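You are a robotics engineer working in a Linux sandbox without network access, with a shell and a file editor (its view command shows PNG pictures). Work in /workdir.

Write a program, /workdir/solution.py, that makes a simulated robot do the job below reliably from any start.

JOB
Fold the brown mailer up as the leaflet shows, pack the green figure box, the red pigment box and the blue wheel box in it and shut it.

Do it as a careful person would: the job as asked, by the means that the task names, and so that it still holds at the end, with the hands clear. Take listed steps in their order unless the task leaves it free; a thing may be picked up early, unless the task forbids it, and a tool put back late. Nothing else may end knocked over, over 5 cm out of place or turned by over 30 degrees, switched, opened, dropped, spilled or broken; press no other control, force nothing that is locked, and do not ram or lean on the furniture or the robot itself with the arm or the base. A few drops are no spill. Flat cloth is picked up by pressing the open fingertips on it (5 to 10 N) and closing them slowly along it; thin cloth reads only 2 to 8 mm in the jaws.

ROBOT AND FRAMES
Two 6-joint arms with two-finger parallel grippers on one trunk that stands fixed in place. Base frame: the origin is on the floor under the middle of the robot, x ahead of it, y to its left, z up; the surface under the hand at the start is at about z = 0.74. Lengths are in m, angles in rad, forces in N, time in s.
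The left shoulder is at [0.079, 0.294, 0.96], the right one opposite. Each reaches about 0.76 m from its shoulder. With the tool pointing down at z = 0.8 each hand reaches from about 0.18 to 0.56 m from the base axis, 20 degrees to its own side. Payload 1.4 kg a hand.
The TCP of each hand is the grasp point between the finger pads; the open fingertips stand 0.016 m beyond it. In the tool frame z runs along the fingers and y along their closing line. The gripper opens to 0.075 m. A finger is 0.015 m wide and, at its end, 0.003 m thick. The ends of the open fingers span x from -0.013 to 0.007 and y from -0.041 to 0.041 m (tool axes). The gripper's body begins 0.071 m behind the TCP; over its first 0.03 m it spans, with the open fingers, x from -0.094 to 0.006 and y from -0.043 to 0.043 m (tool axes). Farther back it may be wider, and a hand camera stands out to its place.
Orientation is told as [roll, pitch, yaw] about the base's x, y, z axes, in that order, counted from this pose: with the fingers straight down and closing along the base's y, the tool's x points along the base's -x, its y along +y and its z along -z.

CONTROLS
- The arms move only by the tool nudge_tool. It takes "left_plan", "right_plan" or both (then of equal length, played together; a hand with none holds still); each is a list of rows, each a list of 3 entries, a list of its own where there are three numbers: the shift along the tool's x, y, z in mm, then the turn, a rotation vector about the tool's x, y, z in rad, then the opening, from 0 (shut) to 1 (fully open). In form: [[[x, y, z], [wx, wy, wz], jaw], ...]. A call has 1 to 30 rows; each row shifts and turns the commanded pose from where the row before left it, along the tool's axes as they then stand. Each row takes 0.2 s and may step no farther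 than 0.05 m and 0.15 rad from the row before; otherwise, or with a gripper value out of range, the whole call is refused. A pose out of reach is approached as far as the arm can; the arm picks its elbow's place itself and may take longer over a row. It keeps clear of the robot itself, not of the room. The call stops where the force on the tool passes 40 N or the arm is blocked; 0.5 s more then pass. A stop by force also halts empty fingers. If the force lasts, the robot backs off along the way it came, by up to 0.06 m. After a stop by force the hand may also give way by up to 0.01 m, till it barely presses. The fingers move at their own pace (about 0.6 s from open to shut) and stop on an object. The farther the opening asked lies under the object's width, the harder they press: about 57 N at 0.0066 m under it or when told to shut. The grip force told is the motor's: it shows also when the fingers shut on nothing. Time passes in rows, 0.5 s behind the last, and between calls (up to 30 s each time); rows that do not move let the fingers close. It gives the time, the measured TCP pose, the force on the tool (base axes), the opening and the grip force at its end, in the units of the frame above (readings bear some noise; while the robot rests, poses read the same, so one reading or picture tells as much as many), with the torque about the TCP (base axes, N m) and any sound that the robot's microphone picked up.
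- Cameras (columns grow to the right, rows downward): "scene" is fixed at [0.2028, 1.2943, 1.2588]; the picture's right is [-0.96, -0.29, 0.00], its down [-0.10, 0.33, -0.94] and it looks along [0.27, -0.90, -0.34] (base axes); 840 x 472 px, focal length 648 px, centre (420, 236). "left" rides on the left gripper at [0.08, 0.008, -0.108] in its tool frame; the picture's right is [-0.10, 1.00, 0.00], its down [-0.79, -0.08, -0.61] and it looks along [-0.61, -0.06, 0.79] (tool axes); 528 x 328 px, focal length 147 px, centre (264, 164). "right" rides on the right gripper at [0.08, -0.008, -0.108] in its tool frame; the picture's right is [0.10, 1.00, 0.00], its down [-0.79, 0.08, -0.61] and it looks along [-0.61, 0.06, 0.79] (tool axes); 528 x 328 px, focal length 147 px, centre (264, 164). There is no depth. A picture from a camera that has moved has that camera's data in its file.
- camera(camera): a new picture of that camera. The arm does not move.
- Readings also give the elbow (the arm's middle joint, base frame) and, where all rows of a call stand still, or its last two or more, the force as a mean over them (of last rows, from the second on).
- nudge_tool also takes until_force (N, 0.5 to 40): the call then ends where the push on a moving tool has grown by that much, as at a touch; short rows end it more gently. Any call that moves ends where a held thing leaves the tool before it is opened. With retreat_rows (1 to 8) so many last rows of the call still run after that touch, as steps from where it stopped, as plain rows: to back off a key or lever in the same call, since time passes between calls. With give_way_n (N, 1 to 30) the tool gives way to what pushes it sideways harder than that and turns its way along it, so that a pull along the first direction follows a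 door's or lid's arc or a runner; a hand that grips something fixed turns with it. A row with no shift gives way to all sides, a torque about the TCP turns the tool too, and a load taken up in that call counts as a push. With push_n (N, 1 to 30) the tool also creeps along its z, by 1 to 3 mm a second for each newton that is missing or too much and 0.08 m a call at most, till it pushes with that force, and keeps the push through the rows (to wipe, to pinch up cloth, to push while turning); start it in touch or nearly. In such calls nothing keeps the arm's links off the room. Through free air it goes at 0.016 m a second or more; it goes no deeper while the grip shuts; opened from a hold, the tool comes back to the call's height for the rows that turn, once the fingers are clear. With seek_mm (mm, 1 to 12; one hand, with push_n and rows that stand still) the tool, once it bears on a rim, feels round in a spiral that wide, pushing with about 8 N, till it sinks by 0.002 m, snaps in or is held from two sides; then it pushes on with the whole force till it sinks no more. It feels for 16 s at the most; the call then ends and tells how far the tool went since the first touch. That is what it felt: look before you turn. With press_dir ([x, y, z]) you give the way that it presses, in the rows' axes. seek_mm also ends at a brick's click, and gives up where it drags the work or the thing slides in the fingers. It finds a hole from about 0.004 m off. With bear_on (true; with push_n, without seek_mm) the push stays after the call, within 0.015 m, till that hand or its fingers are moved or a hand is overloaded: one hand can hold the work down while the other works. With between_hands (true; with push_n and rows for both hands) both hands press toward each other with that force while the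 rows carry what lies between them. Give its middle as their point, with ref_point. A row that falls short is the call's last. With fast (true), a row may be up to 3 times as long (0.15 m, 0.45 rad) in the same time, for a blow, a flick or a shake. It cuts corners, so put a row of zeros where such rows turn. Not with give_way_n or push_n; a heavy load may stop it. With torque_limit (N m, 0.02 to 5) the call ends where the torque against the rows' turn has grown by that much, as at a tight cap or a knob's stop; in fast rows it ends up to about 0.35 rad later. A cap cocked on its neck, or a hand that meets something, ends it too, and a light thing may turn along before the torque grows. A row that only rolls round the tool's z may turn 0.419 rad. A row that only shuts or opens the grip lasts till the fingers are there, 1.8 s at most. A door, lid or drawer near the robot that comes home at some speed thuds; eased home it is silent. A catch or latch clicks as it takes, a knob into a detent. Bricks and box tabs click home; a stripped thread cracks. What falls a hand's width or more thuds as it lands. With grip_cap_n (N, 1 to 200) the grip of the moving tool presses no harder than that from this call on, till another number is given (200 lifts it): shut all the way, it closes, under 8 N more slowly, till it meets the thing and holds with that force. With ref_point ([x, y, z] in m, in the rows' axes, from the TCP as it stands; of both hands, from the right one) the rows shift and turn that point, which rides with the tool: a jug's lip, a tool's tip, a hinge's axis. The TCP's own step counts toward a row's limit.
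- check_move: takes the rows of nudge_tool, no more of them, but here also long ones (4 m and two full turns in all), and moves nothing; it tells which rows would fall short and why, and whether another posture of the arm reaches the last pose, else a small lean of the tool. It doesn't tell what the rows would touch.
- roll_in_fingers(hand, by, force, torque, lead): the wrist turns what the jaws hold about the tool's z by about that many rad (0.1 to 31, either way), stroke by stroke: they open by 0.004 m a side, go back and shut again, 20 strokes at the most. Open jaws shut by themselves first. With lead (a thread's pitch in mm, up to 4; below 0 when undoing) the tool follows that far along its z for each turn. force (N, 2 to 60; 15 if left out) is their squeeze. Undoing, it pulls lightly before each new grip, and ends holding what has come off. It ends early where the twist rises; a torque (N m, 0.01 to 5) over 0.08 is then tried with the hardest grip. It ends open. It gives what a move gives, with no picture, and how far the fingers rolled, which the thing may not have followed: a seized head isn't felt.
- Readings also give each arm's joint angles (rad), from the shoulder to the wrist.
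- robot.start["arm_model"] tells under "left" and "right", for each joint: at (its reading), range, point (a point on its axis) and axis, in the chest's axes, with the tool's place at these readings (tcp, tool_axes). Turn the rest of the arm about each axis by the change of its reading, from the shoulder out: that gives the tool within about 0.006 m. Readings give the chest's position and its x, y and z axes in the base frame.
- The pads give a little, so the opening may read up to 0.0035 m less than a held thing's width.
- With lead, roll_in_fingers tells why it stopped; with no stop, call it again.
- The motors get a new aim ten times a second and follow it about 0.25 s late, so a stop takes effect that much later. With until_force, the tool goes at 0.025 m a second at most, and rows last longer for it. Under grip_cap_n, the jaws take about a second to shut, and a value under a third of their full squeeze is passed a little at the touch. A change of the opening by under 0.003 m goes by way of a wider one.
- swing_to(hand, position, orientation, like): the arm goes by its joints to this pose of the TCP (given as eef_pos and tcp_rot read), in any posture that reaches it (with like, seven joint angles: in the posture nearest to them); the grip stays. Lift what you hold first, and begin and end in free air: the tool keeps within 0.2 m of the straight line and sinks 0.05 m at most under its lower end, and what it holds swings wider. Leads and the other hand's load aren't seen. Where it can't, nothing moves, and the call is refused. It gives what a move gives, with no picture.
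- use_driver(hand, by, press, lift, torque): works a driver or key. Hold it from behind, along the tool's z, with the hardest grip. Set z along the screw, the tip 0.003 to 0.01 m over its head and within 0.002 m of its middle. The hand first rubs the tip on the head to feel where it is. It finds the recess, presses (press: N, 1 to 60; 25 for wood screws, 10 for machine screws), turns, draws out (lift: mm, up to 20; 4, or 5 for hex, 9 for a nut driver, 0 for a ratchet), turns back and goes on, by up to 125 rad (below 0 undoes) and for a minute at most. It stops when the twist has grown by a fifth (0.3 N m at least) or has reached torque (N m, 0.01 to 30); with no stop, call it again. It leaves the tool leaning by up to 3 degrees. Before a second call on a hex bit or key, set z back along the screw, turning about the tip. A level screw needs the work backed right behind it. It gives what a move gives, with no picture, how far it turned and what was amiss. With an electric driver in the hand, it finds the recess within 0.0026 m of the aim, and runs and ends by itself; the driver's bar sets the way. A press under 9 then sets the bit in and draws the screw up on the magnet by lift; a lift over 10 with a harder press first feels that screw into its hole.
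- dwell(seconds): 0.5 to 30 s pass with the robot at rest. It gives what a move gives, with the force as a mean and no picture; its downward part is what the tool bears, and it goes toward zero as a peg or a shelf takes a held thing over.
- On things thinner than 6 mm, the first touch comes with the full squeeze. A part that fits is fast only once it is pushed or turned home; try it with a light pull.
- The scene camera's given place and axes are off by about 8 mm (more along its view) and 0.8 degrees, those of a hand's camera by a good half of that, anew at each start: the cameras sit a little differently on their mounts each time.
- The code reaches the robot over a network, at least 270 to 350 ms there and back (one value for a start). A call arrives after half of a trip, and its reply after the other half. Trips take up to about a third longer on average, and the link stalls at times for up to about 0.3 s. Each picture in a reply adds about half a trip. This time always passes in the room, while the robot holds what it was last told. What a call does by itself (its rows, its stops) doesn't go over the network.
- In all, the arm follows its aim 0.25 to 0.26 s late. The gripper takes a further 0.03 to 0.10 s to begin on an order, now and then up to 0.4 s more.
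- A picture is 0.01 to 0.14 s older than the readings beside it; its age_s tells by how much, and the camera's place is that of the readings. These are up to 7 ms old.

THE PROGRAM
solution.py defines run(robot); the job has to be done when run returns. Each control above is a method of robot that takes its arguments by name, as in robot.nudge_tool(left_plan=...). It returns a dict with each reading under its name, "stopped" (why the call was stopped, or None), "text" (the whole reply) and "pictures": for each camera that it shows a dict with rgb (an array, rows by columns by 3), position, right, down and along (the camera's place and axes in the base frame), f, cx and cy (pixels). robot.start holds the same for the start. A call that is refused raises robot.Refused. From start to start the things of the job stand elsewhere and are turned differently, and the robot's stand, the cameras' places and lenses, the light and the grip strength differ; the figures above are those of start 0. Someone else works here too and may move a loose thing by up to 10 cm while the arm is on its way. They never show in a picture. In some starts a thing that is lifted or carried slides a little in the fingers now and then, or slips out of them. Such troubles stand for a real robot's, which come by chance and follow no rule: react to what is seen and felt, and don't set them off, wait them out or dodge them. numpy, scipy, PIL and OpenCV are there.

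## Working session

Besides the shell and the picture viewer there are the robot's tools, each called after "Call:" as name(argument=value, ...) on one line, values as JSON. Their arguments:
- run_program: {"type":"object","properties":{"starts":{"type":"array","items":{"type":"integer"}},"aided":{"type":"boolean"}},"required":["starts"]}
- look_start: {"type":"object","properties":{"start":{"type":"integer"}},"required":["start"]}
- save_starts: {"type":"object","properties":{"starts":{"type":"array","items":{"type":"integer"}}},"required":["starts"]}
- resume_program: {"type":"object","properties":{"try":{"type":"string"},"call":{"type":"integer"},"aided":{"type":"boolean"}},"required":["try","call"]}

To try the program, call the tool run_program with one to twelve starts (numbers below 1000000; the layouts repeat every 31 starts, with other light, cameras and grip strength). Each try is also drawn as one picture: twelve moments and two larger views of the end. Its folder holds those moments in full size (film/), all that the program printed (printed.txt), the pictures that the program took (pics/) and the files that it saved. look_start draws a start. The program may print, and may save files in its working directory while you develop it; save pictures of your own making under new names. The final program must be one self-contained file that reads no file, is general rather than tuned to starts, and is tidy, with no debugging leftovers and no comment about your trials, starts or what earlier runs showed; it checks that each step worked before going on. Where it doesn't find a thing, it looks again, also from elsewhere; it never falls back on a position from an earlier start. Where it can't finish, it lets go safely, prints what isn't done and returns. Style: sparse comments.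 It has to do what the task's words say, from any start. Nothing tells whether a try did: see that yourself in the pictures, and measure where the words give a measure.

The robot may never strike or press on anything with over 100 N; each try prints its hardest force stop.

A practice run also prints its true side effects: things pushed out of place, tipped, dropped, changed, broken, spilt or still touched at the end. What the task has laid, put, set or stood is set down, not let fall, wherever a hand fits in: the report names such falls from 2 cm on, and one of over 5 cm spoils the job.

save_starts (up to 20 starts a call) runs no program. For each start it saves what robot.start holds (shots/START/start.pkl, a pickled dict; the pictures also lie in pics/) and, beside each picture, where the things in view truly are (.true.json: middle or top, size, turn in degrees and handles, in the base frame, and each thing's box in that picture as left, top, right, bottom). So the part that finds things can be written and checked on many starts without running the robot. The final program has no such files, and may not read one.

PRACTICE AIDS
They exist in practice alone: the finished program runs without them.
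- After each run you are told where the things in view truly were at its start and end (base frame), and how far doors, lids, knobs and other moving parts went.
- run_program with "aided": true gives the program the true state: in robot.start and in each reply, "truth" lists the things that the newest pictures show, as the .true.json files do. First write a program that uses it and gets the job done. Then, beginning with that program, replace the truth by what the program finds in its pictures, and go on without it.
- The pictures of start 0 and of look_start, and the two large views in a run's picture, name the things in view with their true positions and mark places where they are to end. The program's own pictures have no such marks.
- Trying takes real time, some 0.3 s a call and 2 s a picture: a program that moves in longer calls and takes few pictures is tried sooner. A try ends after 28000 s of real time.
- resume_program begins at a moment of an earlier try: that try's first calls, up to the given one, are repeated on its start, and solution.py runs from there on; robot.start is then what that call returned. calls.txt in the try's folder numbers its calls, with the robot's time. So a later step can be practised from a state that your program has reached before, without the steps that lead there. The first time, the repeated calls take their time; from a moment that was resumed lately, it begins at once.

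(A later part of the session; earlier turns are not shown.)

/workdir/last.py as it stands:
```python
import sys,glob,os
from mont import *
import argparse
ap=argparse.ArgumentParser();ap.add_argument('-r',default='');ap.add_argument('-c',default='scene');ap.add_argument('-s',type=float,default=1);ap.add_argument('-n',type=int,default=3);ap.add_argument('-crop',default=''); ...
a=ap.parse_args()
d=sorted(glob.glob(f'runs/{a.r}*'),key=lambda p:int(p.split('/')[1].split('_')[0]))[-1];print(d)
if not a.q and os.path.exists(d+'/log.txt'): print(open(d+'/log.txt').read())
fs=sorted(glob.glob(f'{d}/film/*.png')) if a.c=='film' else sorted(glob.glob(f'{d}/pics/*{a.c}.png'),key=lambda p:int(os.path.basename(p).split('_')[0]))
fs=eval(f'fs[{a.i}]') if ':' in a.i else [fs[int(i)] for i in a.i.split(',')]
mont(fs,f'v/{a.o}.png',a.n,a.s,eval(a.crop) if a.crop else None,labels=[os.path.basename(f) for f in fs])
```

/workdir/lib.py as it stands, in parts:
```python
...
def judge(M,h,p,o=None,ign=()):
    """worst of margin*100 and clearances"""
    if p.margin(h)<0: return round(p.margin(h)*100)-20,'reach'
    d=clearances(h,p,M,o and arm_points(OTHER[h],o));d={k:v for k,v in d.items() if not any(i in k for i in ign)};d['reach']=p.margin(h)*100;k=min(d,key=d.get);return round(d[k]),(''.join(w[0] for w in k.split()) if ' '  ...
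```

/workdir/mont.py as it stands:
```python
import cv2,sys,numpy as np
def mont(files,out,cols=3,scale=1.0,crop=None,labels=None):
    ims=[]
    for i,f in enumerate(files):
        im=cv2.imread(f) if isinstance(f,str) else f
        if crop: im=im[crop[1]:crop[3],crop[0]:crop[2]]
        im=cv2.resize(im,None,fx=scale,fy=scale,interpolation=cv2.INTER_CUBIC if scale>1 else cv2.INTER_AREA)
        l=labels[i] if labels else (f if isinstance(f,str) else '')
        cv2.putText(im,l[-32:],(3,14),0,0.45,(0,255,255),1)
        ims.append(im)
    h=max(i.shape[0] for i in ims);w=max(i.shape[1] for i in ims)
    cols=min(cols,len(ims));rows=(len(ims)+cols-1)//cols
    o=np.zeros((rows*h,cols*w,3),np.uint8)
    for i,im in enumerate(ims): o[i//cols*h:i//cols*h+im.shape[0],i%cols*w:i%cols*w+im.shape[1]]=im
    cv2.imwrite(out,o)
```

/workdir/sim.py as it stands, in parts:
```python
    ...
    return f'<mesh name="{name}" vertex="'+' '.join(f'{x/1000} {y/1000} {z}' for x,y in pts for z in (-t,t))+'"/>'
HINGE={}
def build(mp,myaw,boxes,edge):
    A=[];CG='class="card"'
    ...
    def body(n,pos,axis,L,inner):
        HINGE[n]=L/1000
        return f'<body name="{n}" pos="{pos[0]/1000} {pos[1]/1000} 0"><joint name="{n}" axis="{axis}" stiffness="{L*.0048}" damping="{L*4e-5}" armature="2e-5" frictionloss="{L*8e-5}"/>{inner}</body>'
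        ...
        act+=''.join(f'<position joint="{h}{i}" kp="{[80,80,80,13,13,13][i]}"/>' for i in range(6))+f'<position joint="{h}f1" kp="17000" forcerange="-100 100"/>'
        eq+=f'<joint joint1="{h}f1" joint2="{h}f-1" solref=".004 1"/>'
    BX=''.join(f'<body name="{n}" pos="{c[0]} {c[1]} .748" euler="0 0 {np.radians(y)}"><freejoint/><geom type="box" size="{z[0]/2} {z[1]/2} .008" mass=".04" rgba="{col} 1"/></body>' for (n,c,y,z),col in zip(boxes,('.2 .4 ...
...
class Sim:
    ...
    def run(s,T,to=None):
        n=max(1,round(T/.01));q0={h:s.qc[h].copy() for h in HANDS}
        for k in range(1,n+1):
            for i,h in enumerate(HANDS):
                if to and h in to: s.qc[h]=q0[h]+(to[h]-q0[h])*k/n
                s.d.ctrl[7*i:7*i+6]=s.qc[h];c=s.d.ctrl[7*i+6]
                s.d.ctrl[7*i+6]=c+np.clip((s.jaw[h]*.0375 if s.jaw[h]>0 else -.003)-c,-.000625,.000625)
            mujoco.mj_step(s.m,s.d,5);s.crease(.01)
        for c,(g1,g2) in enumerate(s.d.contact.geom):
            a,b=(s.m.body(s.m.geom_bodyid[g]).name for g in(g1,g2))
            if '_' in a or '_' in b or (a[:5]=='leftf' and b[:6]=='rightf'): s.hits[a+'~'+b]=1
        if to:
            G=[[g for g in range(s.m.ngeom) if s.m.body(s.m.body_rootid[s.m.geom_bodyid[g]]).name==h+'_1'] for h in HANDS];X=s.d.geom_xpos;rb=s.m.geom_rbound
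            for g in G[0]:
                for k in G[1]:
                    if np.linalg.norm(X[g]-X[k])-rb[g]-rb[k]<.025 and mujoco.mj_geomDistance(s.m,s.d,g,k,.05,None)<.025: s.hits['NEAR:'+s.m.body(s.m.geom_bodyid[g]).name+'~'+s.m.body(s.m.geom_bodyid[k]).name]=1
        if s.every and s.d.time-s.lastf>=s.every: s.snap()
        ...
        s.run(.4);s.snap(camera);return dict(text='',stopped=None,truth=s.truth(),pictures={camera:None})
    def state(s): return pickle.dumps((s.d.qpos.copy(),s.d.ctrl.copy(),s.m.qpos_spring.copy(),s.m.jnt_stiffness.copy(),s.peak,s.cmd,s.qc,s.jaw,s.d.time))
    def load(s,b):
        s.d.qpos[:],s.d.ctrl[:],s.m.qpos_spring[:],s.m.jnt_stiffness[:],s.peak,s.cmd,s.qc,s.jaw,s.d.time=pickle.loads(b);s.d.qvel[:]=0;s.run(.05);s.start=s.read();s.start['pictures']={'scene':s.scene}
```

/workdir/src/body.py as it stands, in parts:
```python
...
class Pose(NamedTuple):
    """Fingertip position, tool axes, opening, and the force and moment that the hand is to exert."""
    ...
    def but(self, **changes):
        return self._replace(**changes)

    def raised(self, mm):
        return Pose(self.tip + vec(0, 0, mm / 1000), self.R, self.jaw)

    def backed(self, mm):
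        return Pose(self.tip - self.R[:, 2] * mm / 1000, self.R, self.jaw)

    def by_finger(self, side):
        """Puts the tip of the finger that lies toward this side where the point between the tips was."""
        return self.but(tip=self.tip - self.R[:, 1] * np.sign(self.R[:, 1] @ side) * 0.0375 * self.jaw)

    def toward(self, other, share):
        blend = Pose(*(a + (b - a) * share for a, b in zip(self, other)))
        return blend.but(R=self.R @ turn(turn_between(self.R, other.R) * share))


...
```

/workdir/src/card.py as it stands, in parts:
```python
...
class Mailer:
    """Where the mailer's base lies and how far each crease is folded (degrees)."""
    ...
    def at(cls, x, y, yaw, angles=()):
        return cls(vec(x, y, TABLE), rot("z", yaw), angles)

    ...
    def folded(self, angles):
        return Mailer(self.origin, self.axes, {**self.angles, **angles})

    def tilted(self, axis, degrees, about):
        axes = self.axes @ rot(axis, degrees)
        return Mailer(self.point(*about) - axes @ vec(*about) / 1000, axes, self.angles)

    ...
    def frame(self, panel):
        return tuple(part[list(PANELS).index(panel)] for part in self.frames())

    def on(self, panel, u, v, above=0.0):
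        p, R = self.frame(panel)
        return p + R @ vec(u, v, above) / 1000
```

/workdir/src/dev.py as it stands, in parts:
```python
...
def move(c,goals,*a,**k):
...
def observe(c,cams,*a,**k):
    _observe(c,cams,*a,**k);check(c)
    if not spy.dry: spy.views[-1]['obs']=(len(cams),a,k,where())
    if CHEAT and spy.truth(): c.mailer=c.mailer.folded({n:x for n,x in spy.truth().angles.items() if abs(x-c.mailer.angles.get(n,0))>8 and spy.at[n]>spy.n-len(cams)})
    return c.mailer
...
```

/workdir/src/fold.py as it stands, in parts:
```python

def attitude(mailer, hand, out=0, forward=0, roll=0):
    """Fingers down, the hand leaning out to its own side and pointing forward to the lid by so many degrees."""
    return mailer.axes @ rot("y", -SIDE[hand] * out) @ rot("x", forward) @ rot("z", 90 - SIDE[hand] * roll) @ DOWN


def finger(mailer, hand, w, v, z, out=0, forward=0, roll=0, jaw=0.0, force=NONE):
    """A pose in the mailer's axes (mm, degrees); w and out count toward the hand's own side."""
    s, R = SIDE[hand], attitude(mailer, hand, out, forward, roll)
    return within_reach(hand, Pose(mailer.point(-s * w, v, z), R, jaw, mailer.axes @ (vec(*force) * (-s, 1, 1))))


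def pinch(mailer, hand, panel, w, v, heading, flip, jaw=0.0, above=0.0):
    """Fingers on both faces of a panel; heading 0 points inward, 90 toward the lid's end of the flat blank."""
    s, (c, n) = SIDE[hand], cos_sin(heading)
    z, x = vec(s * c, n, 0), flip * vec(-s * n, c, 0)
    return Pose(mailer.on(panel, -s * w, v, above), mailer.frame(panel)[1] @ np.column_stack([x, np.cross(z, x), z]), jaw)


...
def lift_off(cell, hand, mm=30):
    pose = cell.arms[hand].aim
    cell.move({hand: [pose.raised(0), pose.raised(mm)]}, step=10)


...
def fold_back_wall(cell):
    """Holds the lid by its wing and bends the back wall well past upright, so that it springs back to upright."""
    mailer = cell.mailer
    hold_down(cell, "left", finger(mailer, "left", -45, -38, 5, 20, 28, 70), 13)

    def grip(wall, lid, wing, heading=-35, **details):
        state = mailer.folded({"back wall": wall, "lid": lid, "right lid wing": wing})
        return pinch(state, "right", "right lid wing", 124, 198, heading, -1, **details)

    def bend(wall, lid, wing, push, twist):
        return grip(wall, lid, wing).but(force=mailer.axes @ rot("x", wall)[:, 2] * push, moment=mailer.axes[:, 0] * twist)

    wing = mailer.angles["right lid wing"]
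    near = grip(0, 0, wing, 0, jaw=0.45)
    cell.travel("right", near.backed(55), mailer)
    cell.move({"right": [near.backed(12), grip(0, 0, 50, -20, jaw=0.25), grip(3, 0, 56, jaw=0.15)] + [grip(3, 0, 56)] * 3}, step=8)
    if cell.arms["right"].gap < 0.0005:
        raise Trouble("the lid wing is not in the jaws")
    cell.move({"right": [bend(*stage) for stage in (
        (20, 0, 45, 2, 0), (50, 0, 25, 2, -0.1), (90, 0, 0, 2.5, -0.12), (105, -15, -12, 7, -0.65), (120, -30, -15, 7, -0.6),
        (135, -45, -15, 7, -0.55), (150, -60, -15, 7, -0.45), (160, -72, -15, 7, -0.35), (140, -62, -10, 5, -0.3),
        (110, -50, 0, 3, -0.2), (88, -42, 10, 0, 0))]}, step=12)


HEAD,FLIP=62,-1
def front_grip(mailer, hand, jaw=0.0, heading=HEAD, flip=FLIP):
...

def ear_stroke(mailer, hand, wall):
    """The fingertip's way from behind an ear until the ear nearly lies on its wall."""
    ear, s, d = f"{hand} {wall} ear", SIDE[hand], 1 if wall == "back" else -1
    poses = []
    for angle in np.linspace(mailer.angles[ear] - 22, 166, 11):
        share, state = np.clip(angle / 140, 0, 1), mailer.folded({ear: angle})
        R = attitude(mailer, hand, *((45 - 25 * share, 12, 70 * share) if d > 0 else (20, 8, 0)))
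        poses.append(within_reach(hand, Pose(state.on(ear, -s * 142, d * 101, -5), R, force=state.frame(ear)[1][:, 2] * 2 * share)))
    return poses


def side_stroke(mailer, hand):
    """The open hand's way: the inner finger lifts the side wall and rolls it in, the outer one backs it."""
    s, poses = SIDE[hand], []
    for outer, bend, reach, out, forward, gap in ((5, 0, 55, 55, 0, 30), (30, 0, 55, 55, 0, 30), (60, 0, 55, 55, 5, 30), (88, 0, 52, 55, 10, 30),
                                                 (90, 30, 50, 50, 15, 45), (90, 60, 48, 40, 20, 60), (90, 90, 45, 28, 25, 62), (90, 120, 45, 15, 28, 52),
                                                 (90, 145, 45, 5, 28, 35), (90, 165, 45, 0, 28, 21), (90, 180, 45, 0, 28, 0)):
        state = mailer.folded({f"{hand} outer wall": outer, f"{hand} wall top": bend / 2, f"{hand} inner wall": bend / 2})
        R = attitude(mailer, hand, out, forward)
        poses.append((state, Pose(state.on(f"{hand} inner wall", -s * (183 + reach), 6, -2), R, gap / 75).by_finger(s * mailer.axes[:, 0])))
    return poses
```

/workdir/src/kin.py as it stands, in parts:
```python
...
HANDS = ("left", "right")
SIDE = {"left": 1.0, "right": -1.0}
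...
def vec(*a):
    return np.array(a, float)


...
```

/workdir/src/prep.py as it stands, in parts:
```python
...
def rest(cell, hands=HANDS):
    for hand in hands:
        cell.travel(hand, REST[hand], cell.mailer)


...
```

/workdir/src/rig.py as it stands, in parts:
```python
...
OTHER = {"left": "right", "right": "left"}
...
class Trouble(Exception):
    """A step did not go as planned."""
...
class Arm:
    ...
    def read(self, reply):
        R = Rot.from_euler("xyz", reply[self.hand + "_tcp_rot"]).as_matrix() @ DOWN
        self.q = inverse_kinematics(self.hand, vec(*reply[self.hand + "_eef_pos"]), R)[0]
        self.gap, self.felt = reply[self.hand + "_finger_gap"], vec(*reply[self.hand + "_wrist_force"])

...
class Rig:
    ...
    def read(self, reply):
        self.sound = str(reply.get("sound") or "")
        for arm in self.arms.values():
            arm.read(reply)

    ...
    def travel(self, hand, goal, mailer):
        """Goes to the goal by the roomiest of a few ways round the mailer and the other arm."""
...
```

```bash
cd /workdir && python - <<'E'
s=open('src/fold.py').read()
a=s.index('HEAD,FLIP');b=s.index('def ear_stroke')
s=s[:a].rstrip()+'''
    cell.mailer = mailer.folded({"back wall": 86, "lid": -40, "right lid wing": 12})


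def front_grip(mailer, hand, jaw=0.0, flip=1):
    return pinch(mailer, hand, "front wall", 55, -104, 62, flip, jaw)


def close_on(cell, hand, pose, depth=50):
    """Slides the open jaws over a panel and shuts them."""
    cell.travel(hand, pose.but(jaw=0.5).backed(depth), cell.mailer)
    cell.move({hand: [pose.but(jaw=0.4)] + [pose] * 4}, step=10)
    if not 0.0008 < cell.arms[hand].gap < 0.005:
        raise Trouble(f"the {hand} hand has no hold of the card")


def release(cell, hand, depth=55):
    pose = cell.arms[hand].aim.raised(0).but(jaw=0.45)
    cell.move({hand: [pose, pose, pose.backed(depth)]}, step=12)


def carry_to(cell, hand, panel, states, push=0.0):
    """Moves the panel that the hand holds as it moves through these states of the mailer."""
    (p, R), pose = cell.mailer.frame(panel), cell.arms[hand].aim
    poses = [Pose(q + S @ R.T @ (pose.tip - p), S @ R.T @ pose.R) for q, S in (state.frame(panel) for state in states)]
    cell.move({hand: poses + [poses[-1].but(force=vec(0, 0, -push))]}, step=14)
    cell.mailer = states[-1]


def fold_front_wall(cell):
    """The right hand, still on the wing, tips the blank back so that the left can take the front wall and bend it up."""
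    def tipped(place, tilt, wall=0):
        return Mailer.at(*place, cell.mailer.angles).folded({"front wall": wall}).tilted("x", -tilt, (0, 61.5, 0))

    lift_off(cell, "left", 60)
    rest(cell, ["left"])
    carry_to(cell, "right", "right lid wing", [tipped(HANDOVER, 28)])
    cell.travel("left", front_grip(cell.mailer, "left", 0.5, -1).backed(55).raised(45), cell.mailer)
    cell.observe(["left", "scene"], {"left back ear": (-45, 10), "right back ear": (-45, 10)}, mm=10, degrees=5, tilt=5)
    close_on(cell, "left", front_grip(cell.mailer, "left", flip=-1))
    release(cell, "right")
    rest(cell, ["right"])
    stages = zip(np.linspace(HANDOVER, STATION, 5), (24, 12, 2, 0, 0), (5, 30, 60, 90, 112))
    carry_to(cell, "left", "front wall", [tipped(*stage) for stage in stages] + [tipped(STATION, 0, 62)])
    release(cell, "left")


def hold_front(cell, hand):
    """Takes the front wall, stands it upright and sets the mailer at the station."""
    cell.travel(hand, front_grip(cell.mailer, hand, 0.5).backed(70), cell.mailer)
    cell.observe([hand, "scene"], {"front wall": (35, 95)}, mm=10, degrees=5)
    close_on(cell, hand, front_grip(cell.mailer, hand))
    upright = cell.mailer.folded({"front wall": 91})
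    carry_to(cell, hand, "front wall", [upright, Mailer.at(*STATION, upright.angles)], push=5)


'''+s[b:]
s=s.replace("(88, -42, 10, 0, 0)","(86, -40, 12, 0, 0)").replace('def attitude','HANDOVER, STATION = vec(0.44, 0.035, -126), vec(0.45, 0.025, -93)\n\n\ndef attitude')
s=s.replace("def side_stroke",'''def fold_ears(cell, hand):
    for wall in ("back", "front"):
        ear = f"{hand} {wall} ear"
        cell.travel(hand, finger(cell.mailer, hand, 170, 0, 130, 25, 10), cell.mailer)
        cell.observe([hand, "scene"], {f"{hand} back ear": (-50, 120), f"{hand} front ear": (-20, 120)})
        stroke = ear_stroke(cell.mailer, hand, wall)
        cell.travel(hand, stroke[0].backed(50), cell.mailer)
        cell.move({hand: stroke + [stroke[-1].raised(0), stroke[-2].backed(55)]}, step=10)
        cell.mailer = cell.mailer.folded({ear: 90})


def side_stroke''')
s=s.replace("poses.append((state, Pose(","poses.append(Pose(").replace("by_finger(s * mailer.axes[:, 0])))","by_finger(s * mailer.axes[:, 0]))")
s+='''

def roll_side(cell, hand):
    holder, s = OTHER[hand], SIDE[hand]
    cell.travel(hand, finger(cell.mailer, hand, 170, 0, 130, 25, 10), cell.mailer)
    mailer = cell.observe([hand, "scene"], {f"{hand} back ear": (30, 130), f"{hand} front ear": (30, 130)})
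    stroke = side_stroke(mailer, hand)
    carry_to(cell, holder, "front wall", [mailer.tilted("y", 8 * s, (103 * s, 0, 0))])
    cell.travel(hand, stroke[0].but(tip=stroke[0].tip + mailer.axes @ (-0.035 * s, 0, 0.012)), cell.mailer)
    cell.move({hand: [stroke[0], stroke[0].toward(stroke[1], 0.7)]}, step=10)
    carry_to(cell, holder, "front wall", [mailer], push=6)
    cell.move({hand: stroke[1:] + stroke[-1:] * 3}, step=10)
'''
open('src/fold.py','w').write(s)
E
./x 'spy.quiet=1;raise_wing(c);fold_back_wall(c);mark("b");fold_front_wall(c);mark("f");hold_front(c,"left");fold_ears(c,"right");mark("e");spy.quiet=0;roll_side(c,"right")' -s roll_side -d 21 -real 035_start21:end -t 60 -n 6 | cut -c1-150
```

```text
start M:380,30,-124,0
raise_wing R179,208,24 e-0,1,1 F-0,1,-0 rlw:24 M:380,25,-122,0
raise_wing R177,207,41 e-1,0,1 F1,-1,-1 rlw:40
fold_back_wa R114,197,32 e4,0,-3 F1,-1,-0 g1.9 rlw:56 l:3
fold_back_wa R127,101,122 e4,-5,-3 F-2,-1,-1 g1.4 rlw:13 l:-39 bw:84 M:386,39,-121,0
== b 19 t57.1
lift_off L41,-38,64 e-4,0,-1 F-1,-1,-0 M:384,36,-120,0
fold_front_w L-221,-163,239 e1,0,-1 F-0,-0,0 rlw:16 M:374,33,-116,0
carry_to R94,195,88 e1,-1,-1 F1,-0,1 g0.4 l:-43 M:416,33,-116,26
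fold_front_w L-81,-173,43 e0,1,1 F0,0,-1 g38 rlw:18 M:358,-2,-100,29
close_on L-191,-35,116 e1,1,1 F0,0,-1 g38 M:341,-17,-95,31
TROUBLE a pose is out of the left arm's reach ['main:1198', 'fold_front_wall:1043', 'close_on:1014', 'travel:609']
== end 25 t70.8
 sim 72 real 38
```

```bash
cd /workdir && python - <<'E'
s=open('sim.py').read()
s=s.replace('''        eq+=f'<joint''','''        eq+=''.join(f'<weld name="{h}{n}" body1="{h}tcp" body2="{n}" active="false" solref=".006 1"/>' for n in WELD)
        eq+=f'<joint''').replace("HINGE={}\n","HINGE={};WELD=('front wall','left lid wing','right lid wing')\n")
s=s.replace('''        for c,(g1,g2) in enumerate(s.d.contact.geom):''','''        C={frozenset(s.m.body(s.m.geom_bodyid[g]).name for g in gg) for gg in s.d.contact.geom}
        for h in HANDS:
            for n in WELD:
                e=s.m.equality(h+n).id
                if s.jaw[h]>.01: s.d.eq_active[e]=0
                elif not s.d.eq_active[e] and s.d.joint(h+'f1').qpos[0]<.0018 and all(frozenset((n,h+f)) in C for f in('f1','f-1')):
                    a,b=s.d.body(h+'tcp'),s.d.body(n);Ra,Rb=a.xmat.reshape(3,3),b.xmat.reshape(3,3)
                    s.m.eq_data[e,:10]=np.r_[(a.xpos-b.xpos)@Rb,0,0,0,np.roll(Rot.from_matrix(Ra.T@Rb).as_quat(),1)];s.d.eq_active[e]=1
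        for c,(g1,g2) in enumerate(s.d.contact.geom):''').replace("else -.003)","else -.0003)")
open('sim.py','w').write(s)
E
./x 'spy.quiet=1;raise_wing(c);fold_back_wall(c);mark("b");fold_front_wall(c);mark("f");hold_front(c,"left");fold_ears(c,"right");mark("e");spy.quiet=0;roll_side(c,"right")' -s roll_side -d 21 -real 035_start21:end -t 60 -n 6 | cut -c1-150 | tail -n +6
```

```text
== b 19 t56.9
fold_front_w L-222,-163,239 e1,0,-1 F0,-0,-0 M:380,29,-120,0
carry_to R93,193,87 e-0,-3,-2 F-4,-4,-2 g2.4 l:-41 bw:84 M:441,34,-124,24
close_on L-54,-106,-1 e1,-2,-2 F1,0,-1 g2.5 M:443,34,-124,24
release R175,129,147 e-1,-1,-0 F-0,1,-1 g34 rlw:15 fw:-2
carry_to L-4,-82,-17 e-2,2,4 F0,-8,5 g2.5 fw:57 M:461,22,-93,3
release L-79,-102,83 e2,3,2 F-0,0,-0 g34 fw:53 M:460,22,-93,0
== f 31 t92.1
close_on L-58,-90,33 e-3,-2,-3 F-0,-0,-1 g2.4 M:463,23,-93,0
carry_to L-55,-58,49 e2,13,5 F-0,1,5 g2.4 fw:83 M:469,19,-93,3
 TXT HIT right_hand~right lid wing
fold_ears R92,37,89 e6,10,-5 F4,-2,2 rlw:107 fw:101 l:-66 bw:79 M:448,30,-92,10
fold_ears R154,-12,120 e-16,-12,-10 F11,-5,19 rlw:94 rbe:-4 l:-93 bw:66 low:2 M:427,-19,-113,17
 TXT HIT lid~left_hand
fold_ears R128,-63,111 e-26,19,20 F2,-2,17 rlw:97 fw:131 rbe:6 l:-125 bw:92 low:-1 M:372,-16,-129,46
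 TXT HIT lid~left_hand
fold_ears R117,-47,72 e32,-11,-14 F-1,-3,6 rlw:114 fw:116 rbe:-1 l:-118 bw:114 M:382,-8,-123,26
== e 50 t138.8
roll_side R145,-25,141 e-25,-25,11 F1,-10,23 rlw:91 fw:134 rbe:-4 bw:68 M:373,-34,-126,51
carry_to L-59,-23,30 e54,18,-7 F14,1,12 g8 rlw:86 fw:125 rbe:1 l:-121 bw:78 lwt:2 low:1 M:382,-41,-132,45
TROUBLE a pose is out of the right arm's reach ['main:1198', 'roll_side:1100', 'travel:609']
== end 54 t143.2
 sim 144 real 50
```

```bash
cd /workdir && cat > /tmp/t7.py <<'E'
exec(open('/workdir/lib.py').read());import itertools
A={'back wall':86,'lid':-38,'front wall':90,'right lid wing':12}
M=Mailer.at(.45,.02,-90,A);G={h:front_grip(M,OTHER[h]) for h in HANDS}
def ev(a,o,f,r,wall='back',d=1):
    z=[]
    for h in HANDS:
        e=f'{h} {wall} ear';S=M.folded({e:a});p=Pose(S.on(e,-SIDE[h]*145,d*101,-5),attitude(M,h,o,f,r));z.append(judge(S,h,p,G[h],[e,'table']+([wall+' wall'] if a>150 else [])))
    return min(z)
for a in(-52,0,50,90,130,166):
    R=sorted(((ev(a,*k),k) for k in itertools.product((10,25,40,55),(0,15,30),(0,35,70))),key=lambda t:-t[0][0]);print(a,*[f'{k}:{c[0]}{c[1][:3]}'.replace(' ','') for c,k in R[:7]])
E
python /tmp/t7.py
```

```text
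-52 (55,30,0):11rlw (55,15,0):7llw (55,15,35):2rlw (55,30,35):2llw (40,30,0):1llw (55,0,0):1rea (55,0,70):1llw
0 (55,30,0):34lfe (55,15,0):33rlw (55,0,0):25llw (40,30,0):24llw (55,30,35):24rlw (55,30,70):24rlw (55,15,35):14rlw
50 (55,30,0):41lid (55,30,35):41lid (40,30,0):31rlw (40,30,35):30rlw (40,30,70):30lfe (55,15,0):30rlw (55,15,70):30rlw
90 (40,15,70):35lfe (10,30,0):34rlw (25,30,35):34fw (55,30,0):34rlw (40,30,35):33rlw (55,30,35):33fw (55,15,70):32lfe
130 (25,30,35):30bw (10,30,0):29bw (40,15,70):27rlw (55,15,70):22rlw (25,30,0):20rlw (40,30,35):20lfe (10,15,35):18lid
166 (40,30,70):13lfe (55,30,70):12lfe (10,30,35):9lid (25,15,70):9lid (25,30,35):8lid (10,30,0):7lid (10,15,70):6oa
```

```bash
cd /workdir && python - <<'E'
s=open('src/fold.py').read()
s=s.replace("((45 - 25 * share, 12, 70 * share) if","((55 - 28 * share, 30, 55 * share) if").replace("angle / 140","angle / 166").replace("-s * 142, d","-s * 145, d")
s=s.replace('''S @ R.T @ pose.R) for q, S in (state.frame(panel) for state in states)]
    cell.move({hand: poses + [poses[-1].but(force=vec(0, 0, -push))]}, step=14)''','''S @ R.T @ pose.R) for q, S in (state.frame(panel) for state in states)]
    cell.move({hand: [pose.but(force=vec(0, 0, -push)) for pose in poses]}, step=14)''')
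s=s.replace('''    stages = zip(np.linspace(HANDOVER, STATION, 5), (24, 12, 2, 0, 0), (5, 30, 60, 90, 112))
    carry_to(cell, "left", "front wall", [tipped(*stage) for stage in stages] + [tipped(STATION, 0, 62)])
''','''    carry_to(cell, "left", "front wall", [tipped(HANDOVER, 26, 10), tipped(STATION, 22, 22), tipped(STATION, 0, 55)])
    carry_to(cell, "left", "front wall", [tipped(STATION, 0, wall) for wall in (60, 85, 112, 85, 62)], push=5)
''')
s=s.replace('''    upright = cell.mailer.folded({"front wall": 91})
    carry_to(cell, hand, "front wall", [upright, Mailer.at(*STATION, upright.angles)], push=5)
''','''    there = Mailer.at(*STATION, cell.mailer.angles)
    if np.abs((cell.mailer.place - STATION) / (0.01, 0.01, 4)).max() > 1:
        carry_to(cell, hand, "front wall", [state.tilted("x", -3, (0, 100, 0)) for state in (cell.mailer, there)])
    carry_to(cell, hand, "front wall", [there, there.folded({"front wall": 92})], push=6)
''')
open('src/fold.py','w').write(s)
s=open('sim.py').read()
s=s.replace("s.jaw,s.d.time))","s.jaw,s.d.time,s.m.eq_data.copy(),s.d.eq_active.copy()))").replace("s.jaw,s.d.time=pickle","s.jaw,s.d.time,s.m.eq_data[:],s.d.eq_active[:]=pickle")
open('sim.py','w').write(s)
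E
./x 'spy.quiet=1;raise_wing(c);fold_back_wall(c);mark("b");fold_front_wall(c);mark("f");hold_front(c,"left");fold_ears(c,"right");mark("e");spy.quiet=0;roll_side(c,"right")' -s roll_side -d 21 -real 035_start21:end -t 60 -n 6 | cut -c1-150 | tail -n +11
```

```text
carry_to L4,-85,-13 e3,2,12 F2,-5,3 g2.3 fw:45 M:459,13,-94,7
carry_to L-55,-83,38 e0,-1,-1 F1,-4,9 g2.4 fw:62 M:452,22,-94,0
release L-79,-102,83 e2,3,2 F-0,1,0 g34 fw:57
== f 32 t93.7
close_on L-58,-87,34 e-3,-2,-2 F0,-1,-1 g2.4 M:455,24,-93,1
carry_to L-58,-63,42 e-2,-0,-2 F-2,-1,9 g2.3 fw:91
fold_ears R86,10,86 e-2,1,1 F-0,-0,-0 rbe:95
fold_ears R83,-41,90 e-0,-1,-2 F1,0,-0 rfe:92 M:453,24,-94,0
== e 51 t140.0
carry_to L-61,-63,52 e0,0,2 F2,-2,1 g2.4 lwt:3 low:2 M:456,25,-93,6
roll_side R247,13,-39 e4,7,11 F4,0,3 g30 
roll_side R241,10,-9 e4,4,0 F2,-1,0 g30 riw:4 rwt:4 row:7 M:458,26,-93,7
carry_to L-52,-60,35 e-3,3,-2 F-1,0,9 g2.3 riw:8 rwt:9 row:18 lwt:1 low:0 M:458,25,-93,0
roll_side R232,9,54 e2,3,-1 F1,0,-0 g30 row:23
roll_side R185,8,102 e4,2,-3 F-0,0,-1 g30 row:53
roll_side R121,8,121 e3,2,-0 F1,-0,1 g30 row:81
roll_side R94,8,112 e1,2,4 F2,-1,2 g45 riw:11 rwt:13 row:91
roll_side R80,9,95 e-2,3,8 F2,-1,3 g60 riw:17 rwt:31
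roll_side R76,9,89 e-4,3,22 F5,-5,13 g62 riw:12 rwt:47
roll_side R78,10,80 e-4,4,30 F5,-7,14 g52 riw:9 rwt:64
roll_side R85,11,74 e-2,5,35 F4,-8,16 g35 rwt:77
roll_side R91,12,72 e-3,6,40 F4,-8,19 g21 riw:5 rwt:84
roll_side R97,15,71 e3,9,42 F6,-8,19 riw:2 rwt:93
roll_side R97,15,71 e3,9,41 F5,-9,18 rwt:99
roll_side R97,15,71 e3,9,41 F6,-8,20 
roll_side R97,15,70 e3,9,41 F5,-8,19 
== end 72 t169.2
 sim 169 real 72
```

```bash
cd /workdir && python - <<'E'
s=open('src/fold.py').read()
a=s.index('((5, 0, 55');b=s.index('        state = mailer.folded({f"{hand} outer')
s=s[:a]+'''(
            (5, 0, 55, 55, 0, 30), (30, 0, 55, 55, 0, 45), (60, 0, 55, 55, 5, 70), (88, 0, 52, 50, 10, 75),
            (90, 30, 50, 45, 15, 75), (90, 60, 48, 35, 20, 75), (90, 90, 45, 24, 25, 72), (90, 120, 45, 12, 28, 52),
            (90, 145, 45, 4, 28, 35), (90, 165, 45, 0, 28, 20), (90, 180, 45, 0, 28, 9)):
'''+s[b:]
s=s.replace("stroke[1:] + stroke[-1:] * 3","stroke[1:] + [stroke[-1].but(jaw=0.0)] * 3 + [stroke[-1].but(jaw=0.4)] * 3")
open('src/fold.py','w').write(s)
E
./x 'roll_side(c,"right")' -s roll_side -d 21 -load e -t 17 -n 6 | cut -c1-150
```

```text
roll_side R236,9,47 e2,3,-1 F1,-1,-1 g45 row:24
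roll_side R196,8,86 e4,2,-3 F0,-1,-1 g70 row:52
roll_side R137,8,105 e3,2,0 F1,-0,0 g75 row:80
roll_side R106,7,102 e1,1,4 F1,-0,1 g75 riw:11 rwt:13 row:91
roll_side R87,7,91 e-2,1,6 F-0,-1,2 g75 riw:17 rwt:33
roll_side R80,8,76 e-6,2,10 F0,-1,2 g72 riw:23 rwt:50
roll_side R82,9,58 e-0,3,6 F2,-1,2 g52 riw:27 rwt:75
roll_side R89,10,51 e2,4,11 F1,-2,4 g35 riw:30 rwt:95
roll_side R96,10,49 e3,4,17 F2,-3,8 g21 riw:43 rwt:106
roll_side R98,11,49 e-1,5,19 F2,-4,11 g15 rbe:92 riw:54
roll_side R98,11,49 e-1,5,19 F4,-5,12 g14 
roll_side R98,11,49 e-1,5,19 F3,-4,11 g14 
roll_side R98,11,49 e-1,5,19 F4,-4,11 g14 
roll_side R92,14,48 e-7,8,18 F-0,-2,4 g30 riw:37 rwt:99
roll_side R92,14,48 e-7,8,18 F1,-1,4 g30 
roll_side R92,14,48 e-7,8,18 F1,-2,5 g30 
== end 24 t171.5
 sim 172 real 14
```

```bash
cd /workdir && ./x 'spy.quiet=1;c.mailer=c.mailer.folded({"back wall":88,"lid":-42,"right lid wing":10});fold_front_wall(c);mark("f");hold_front(c,"left");fold_ears(c,"right");mark("e");spy.quiet=0;roll_side(c,"right");c.picture("right")' -s roll_side -r 039:end
```

```text
resume 039_start21 194
```

Call:
resume_program(try="039_start21", call=194, aided=true)

```text
start 21: the program ran to its end; ended at 450 s after 8 calls; force stops 0; side effects: mailer right dust is still touched; picture: runs/040_start21/film.png
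truly, at the start (base frame, m): brown mailer middle [0.433, 0.253, 0.741], turned -86.0 degrees; green figure box middle [0.36, -0.09, 0.748], turned -18.0 degrees; brown mailer inside top [0.437, 0.253, 0.743], turned -86.0 degrees; red pigment box middle [0.724, -0.081, 0.748], turned 67.0 degrees; blue wheel box middle [0.598, -0.004, 0.748], turned -85.0 degrees; brown mailer front wall middle [0.335, 0.246, 0.741], turned to 0.0 degrees (shut 90.0, open 0.0); brown mailer left front ear middle [0.327, 0.373, 0.741], turned to -0.0 degrees (shut 90.0, open 0.0); brown mailer right front ear middle [0.346, 0.118, 0.741], turned to -0.0 degrees (shut 90.0, open 0.0); brown mailer left outer wall middle [0.423, 0.392, 0.741], turned to 0.0 degrees (shut 90.0, open 0.0); brown mailer right outer wall middle [0.443, 0.113, 0.741], turned to 0.0 degrees (shut 90.0, open 0.0); brown mailer left wall top middle [0.42, 0.432, 0.741], turned to 0.0 degrees (shut 90.0, open 0.0); brown mailer back wall middle [0.531, 0.26, 0.741], turned to -0.0 degrees (shut 90.0, open 0.0); brown mailer right wall top middle [0.446, 0.073, 0.741], turned to 0.0 degrees (shut 90.0, open 0.0); brown mailer right inner wall middle [0.449, 0.034, 0.741], turned to 0.0 degrees (shut 90.0, open 0.0); brown mailer left inner wall middle [0.417, 0.471, 0.741], turned to 0.0 degrees (shut 90.0, open 0.0); brown mailer left back ear middle [0.52, 0.387, 0.741], turned to 0.0 degrees (shut 90.0, open 0.0)
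truly, at the end (base frame, m): brown mailer middle [0.438, 0.041, 0.756], turned -126.0 degrees; green figure box middle [0.351, -0.327, 0.748], turned 0.0 degrees; brown mailer inside top [0.442, 0.039, 0.757], turned -126.0 degrees; red pigment box middle [0.57, -0.326, 0.748], turned 0.0 degrees; blue wheel box middle [0.459, -0.326, 0.748], turned -2.0 degrees; brown mailer right lid wing middle [0.497, -0.149, 0.829], turned to 10.3 degrees (shut 90.0, open 0.0); brown mailer front wall middle [0.36, 0.098, 0.771], turned to 1.0 degrees (shut 90.0, open 0.0); brown mailer left front ear middle [0.436, 0.201, 0.772], turned to 0.2 degrees (shut 90.0, open 0.0); brown mailer right back ear middle [0.435, -0.113, 0.771], turned to -15.9 degrees (shut 90.0, open 0.0); brown mailer left outer wall middle [0.521, 0.155, 0.757], turned to 0.1 degrees (shut 90.0, open 0.0); brown mailer lid middle [0.568, -0.053, 0.825], turned to -35.6 degrees (shut 90.0, open 0.0); brown mailer left wall top middle [0.544, 0.187, 0.757], turned to 0.1 degrees (shut 90.0, open 0.0); brown mailer tuck flap middle [0.64, -0.105, 0.854], turned to 0.1 degrees (shut 90.0, open 0.0); brown mailer back wall middle [0.505, -0.007, 0.777], turned to 62.5 degrees (shut 90.0, open 0.0); brown mailer right outer wall middle [0.356, -0.072, 0.756], turned to -0.0 degrees (shut 90.0, open 0.0); brown mailer right wall top middle [0.333, -0.104, 0.756], turned to -0.0 degrees (shut 90.0, open 0.0)
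truly, parts that move: brown mailer front wall turns from 90 (shut) to 0 (open) degrees: 0 at the start, 0 to 4.1 on the way, 1 at the end; brown mailer left front ear turns from 90 (shut) to 0 (open) degrees: -0 at the start, -0 to 0.2 on the way, 0.2 at the end; brown mailer right front ear turns from 90 (shut) to 0 (open) degrees: -0 at the start, -0 to 0.1 on the way, 0.1 at the end; brown mailer left outer wall turns from 90 (shut) to 0 (open) degrees: 0 at the start, 0 to 0.1 on the way, 0.1 at the end; brown mailer right outer wall turns from 90 (shut) to 0 (open) degrees: 0 at the start, 0 to 0 on the way, -0 at the end; brown mailer left wall top turns from 90 (shut) to 0 (open) degrees: 0 at the start, 0 to 0.2 on the way, 0.1 at the end; brown mailer back wall turns from 90 (shut) to 0 (open) degrees: -0 at the start, -0 to 153.8 on the way, 62.5 at the end; brown mailer right wall top turns from 90 (shut) to 0 (open) degrees: 0 at the start, 0 to 0 on the way, -0 at the end
```

```bash
cd /workdir && ./lg; python last.py -c film -i=-1: -q
```

```text
# runs/040_start21
start bw:91 rbe:-30 l:-45 rlw:11 M:383,30,-122,0
lift_off L44,-38,67 e-1,0,2 F1,0,-1 bw:83 l:-37 M:378,35,-123,0
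carry_to R94,196,90 e-1,-2,1 F1,-2,0 g2.1 bw:62 rbe:-16 M:438,42,-126,9
 est-true 14.0,-6.1,1.7 bw+25 rbe+7 l-6 s0.77
TROUBLE the left hand has no hold of the card ['main:1201']
== end 202 t450.2
runs/040_start21
```

```bash
cd /workdir && cat parts && wc -l src/*.py *.py && ls
```

```text
kin card body see rig track prep fold
    87 src/body.py
    92 src/card.py
    24 src/clear.py
    91 src/dev.py
   107 src/dev0.py
    56 src/dev1.py
    12 src/dev2.py
   185 src/fold.py
    78 src/kin.py
   216 src/prep.py
   130 src/rig.py
   222 src/see.py
    25 src/steps.py
    96 src/track.py
    24 chk.py
     1 design.py
    24 dry.py
    10 last.py
     5 law.py
    25 lib.py
    15 mont.py
   170 sim.py
  1201 solution.py
    16 top.py
    19 vis.py
  2931 total
chk.py
design.py
dry
dry.py
exp
last.py
law.py
lg
lib.py
mk
mont.py
old
parts
pics
runs
shots
sim.py
solution.py
src
start0
top.py
v
vis.py
x
```

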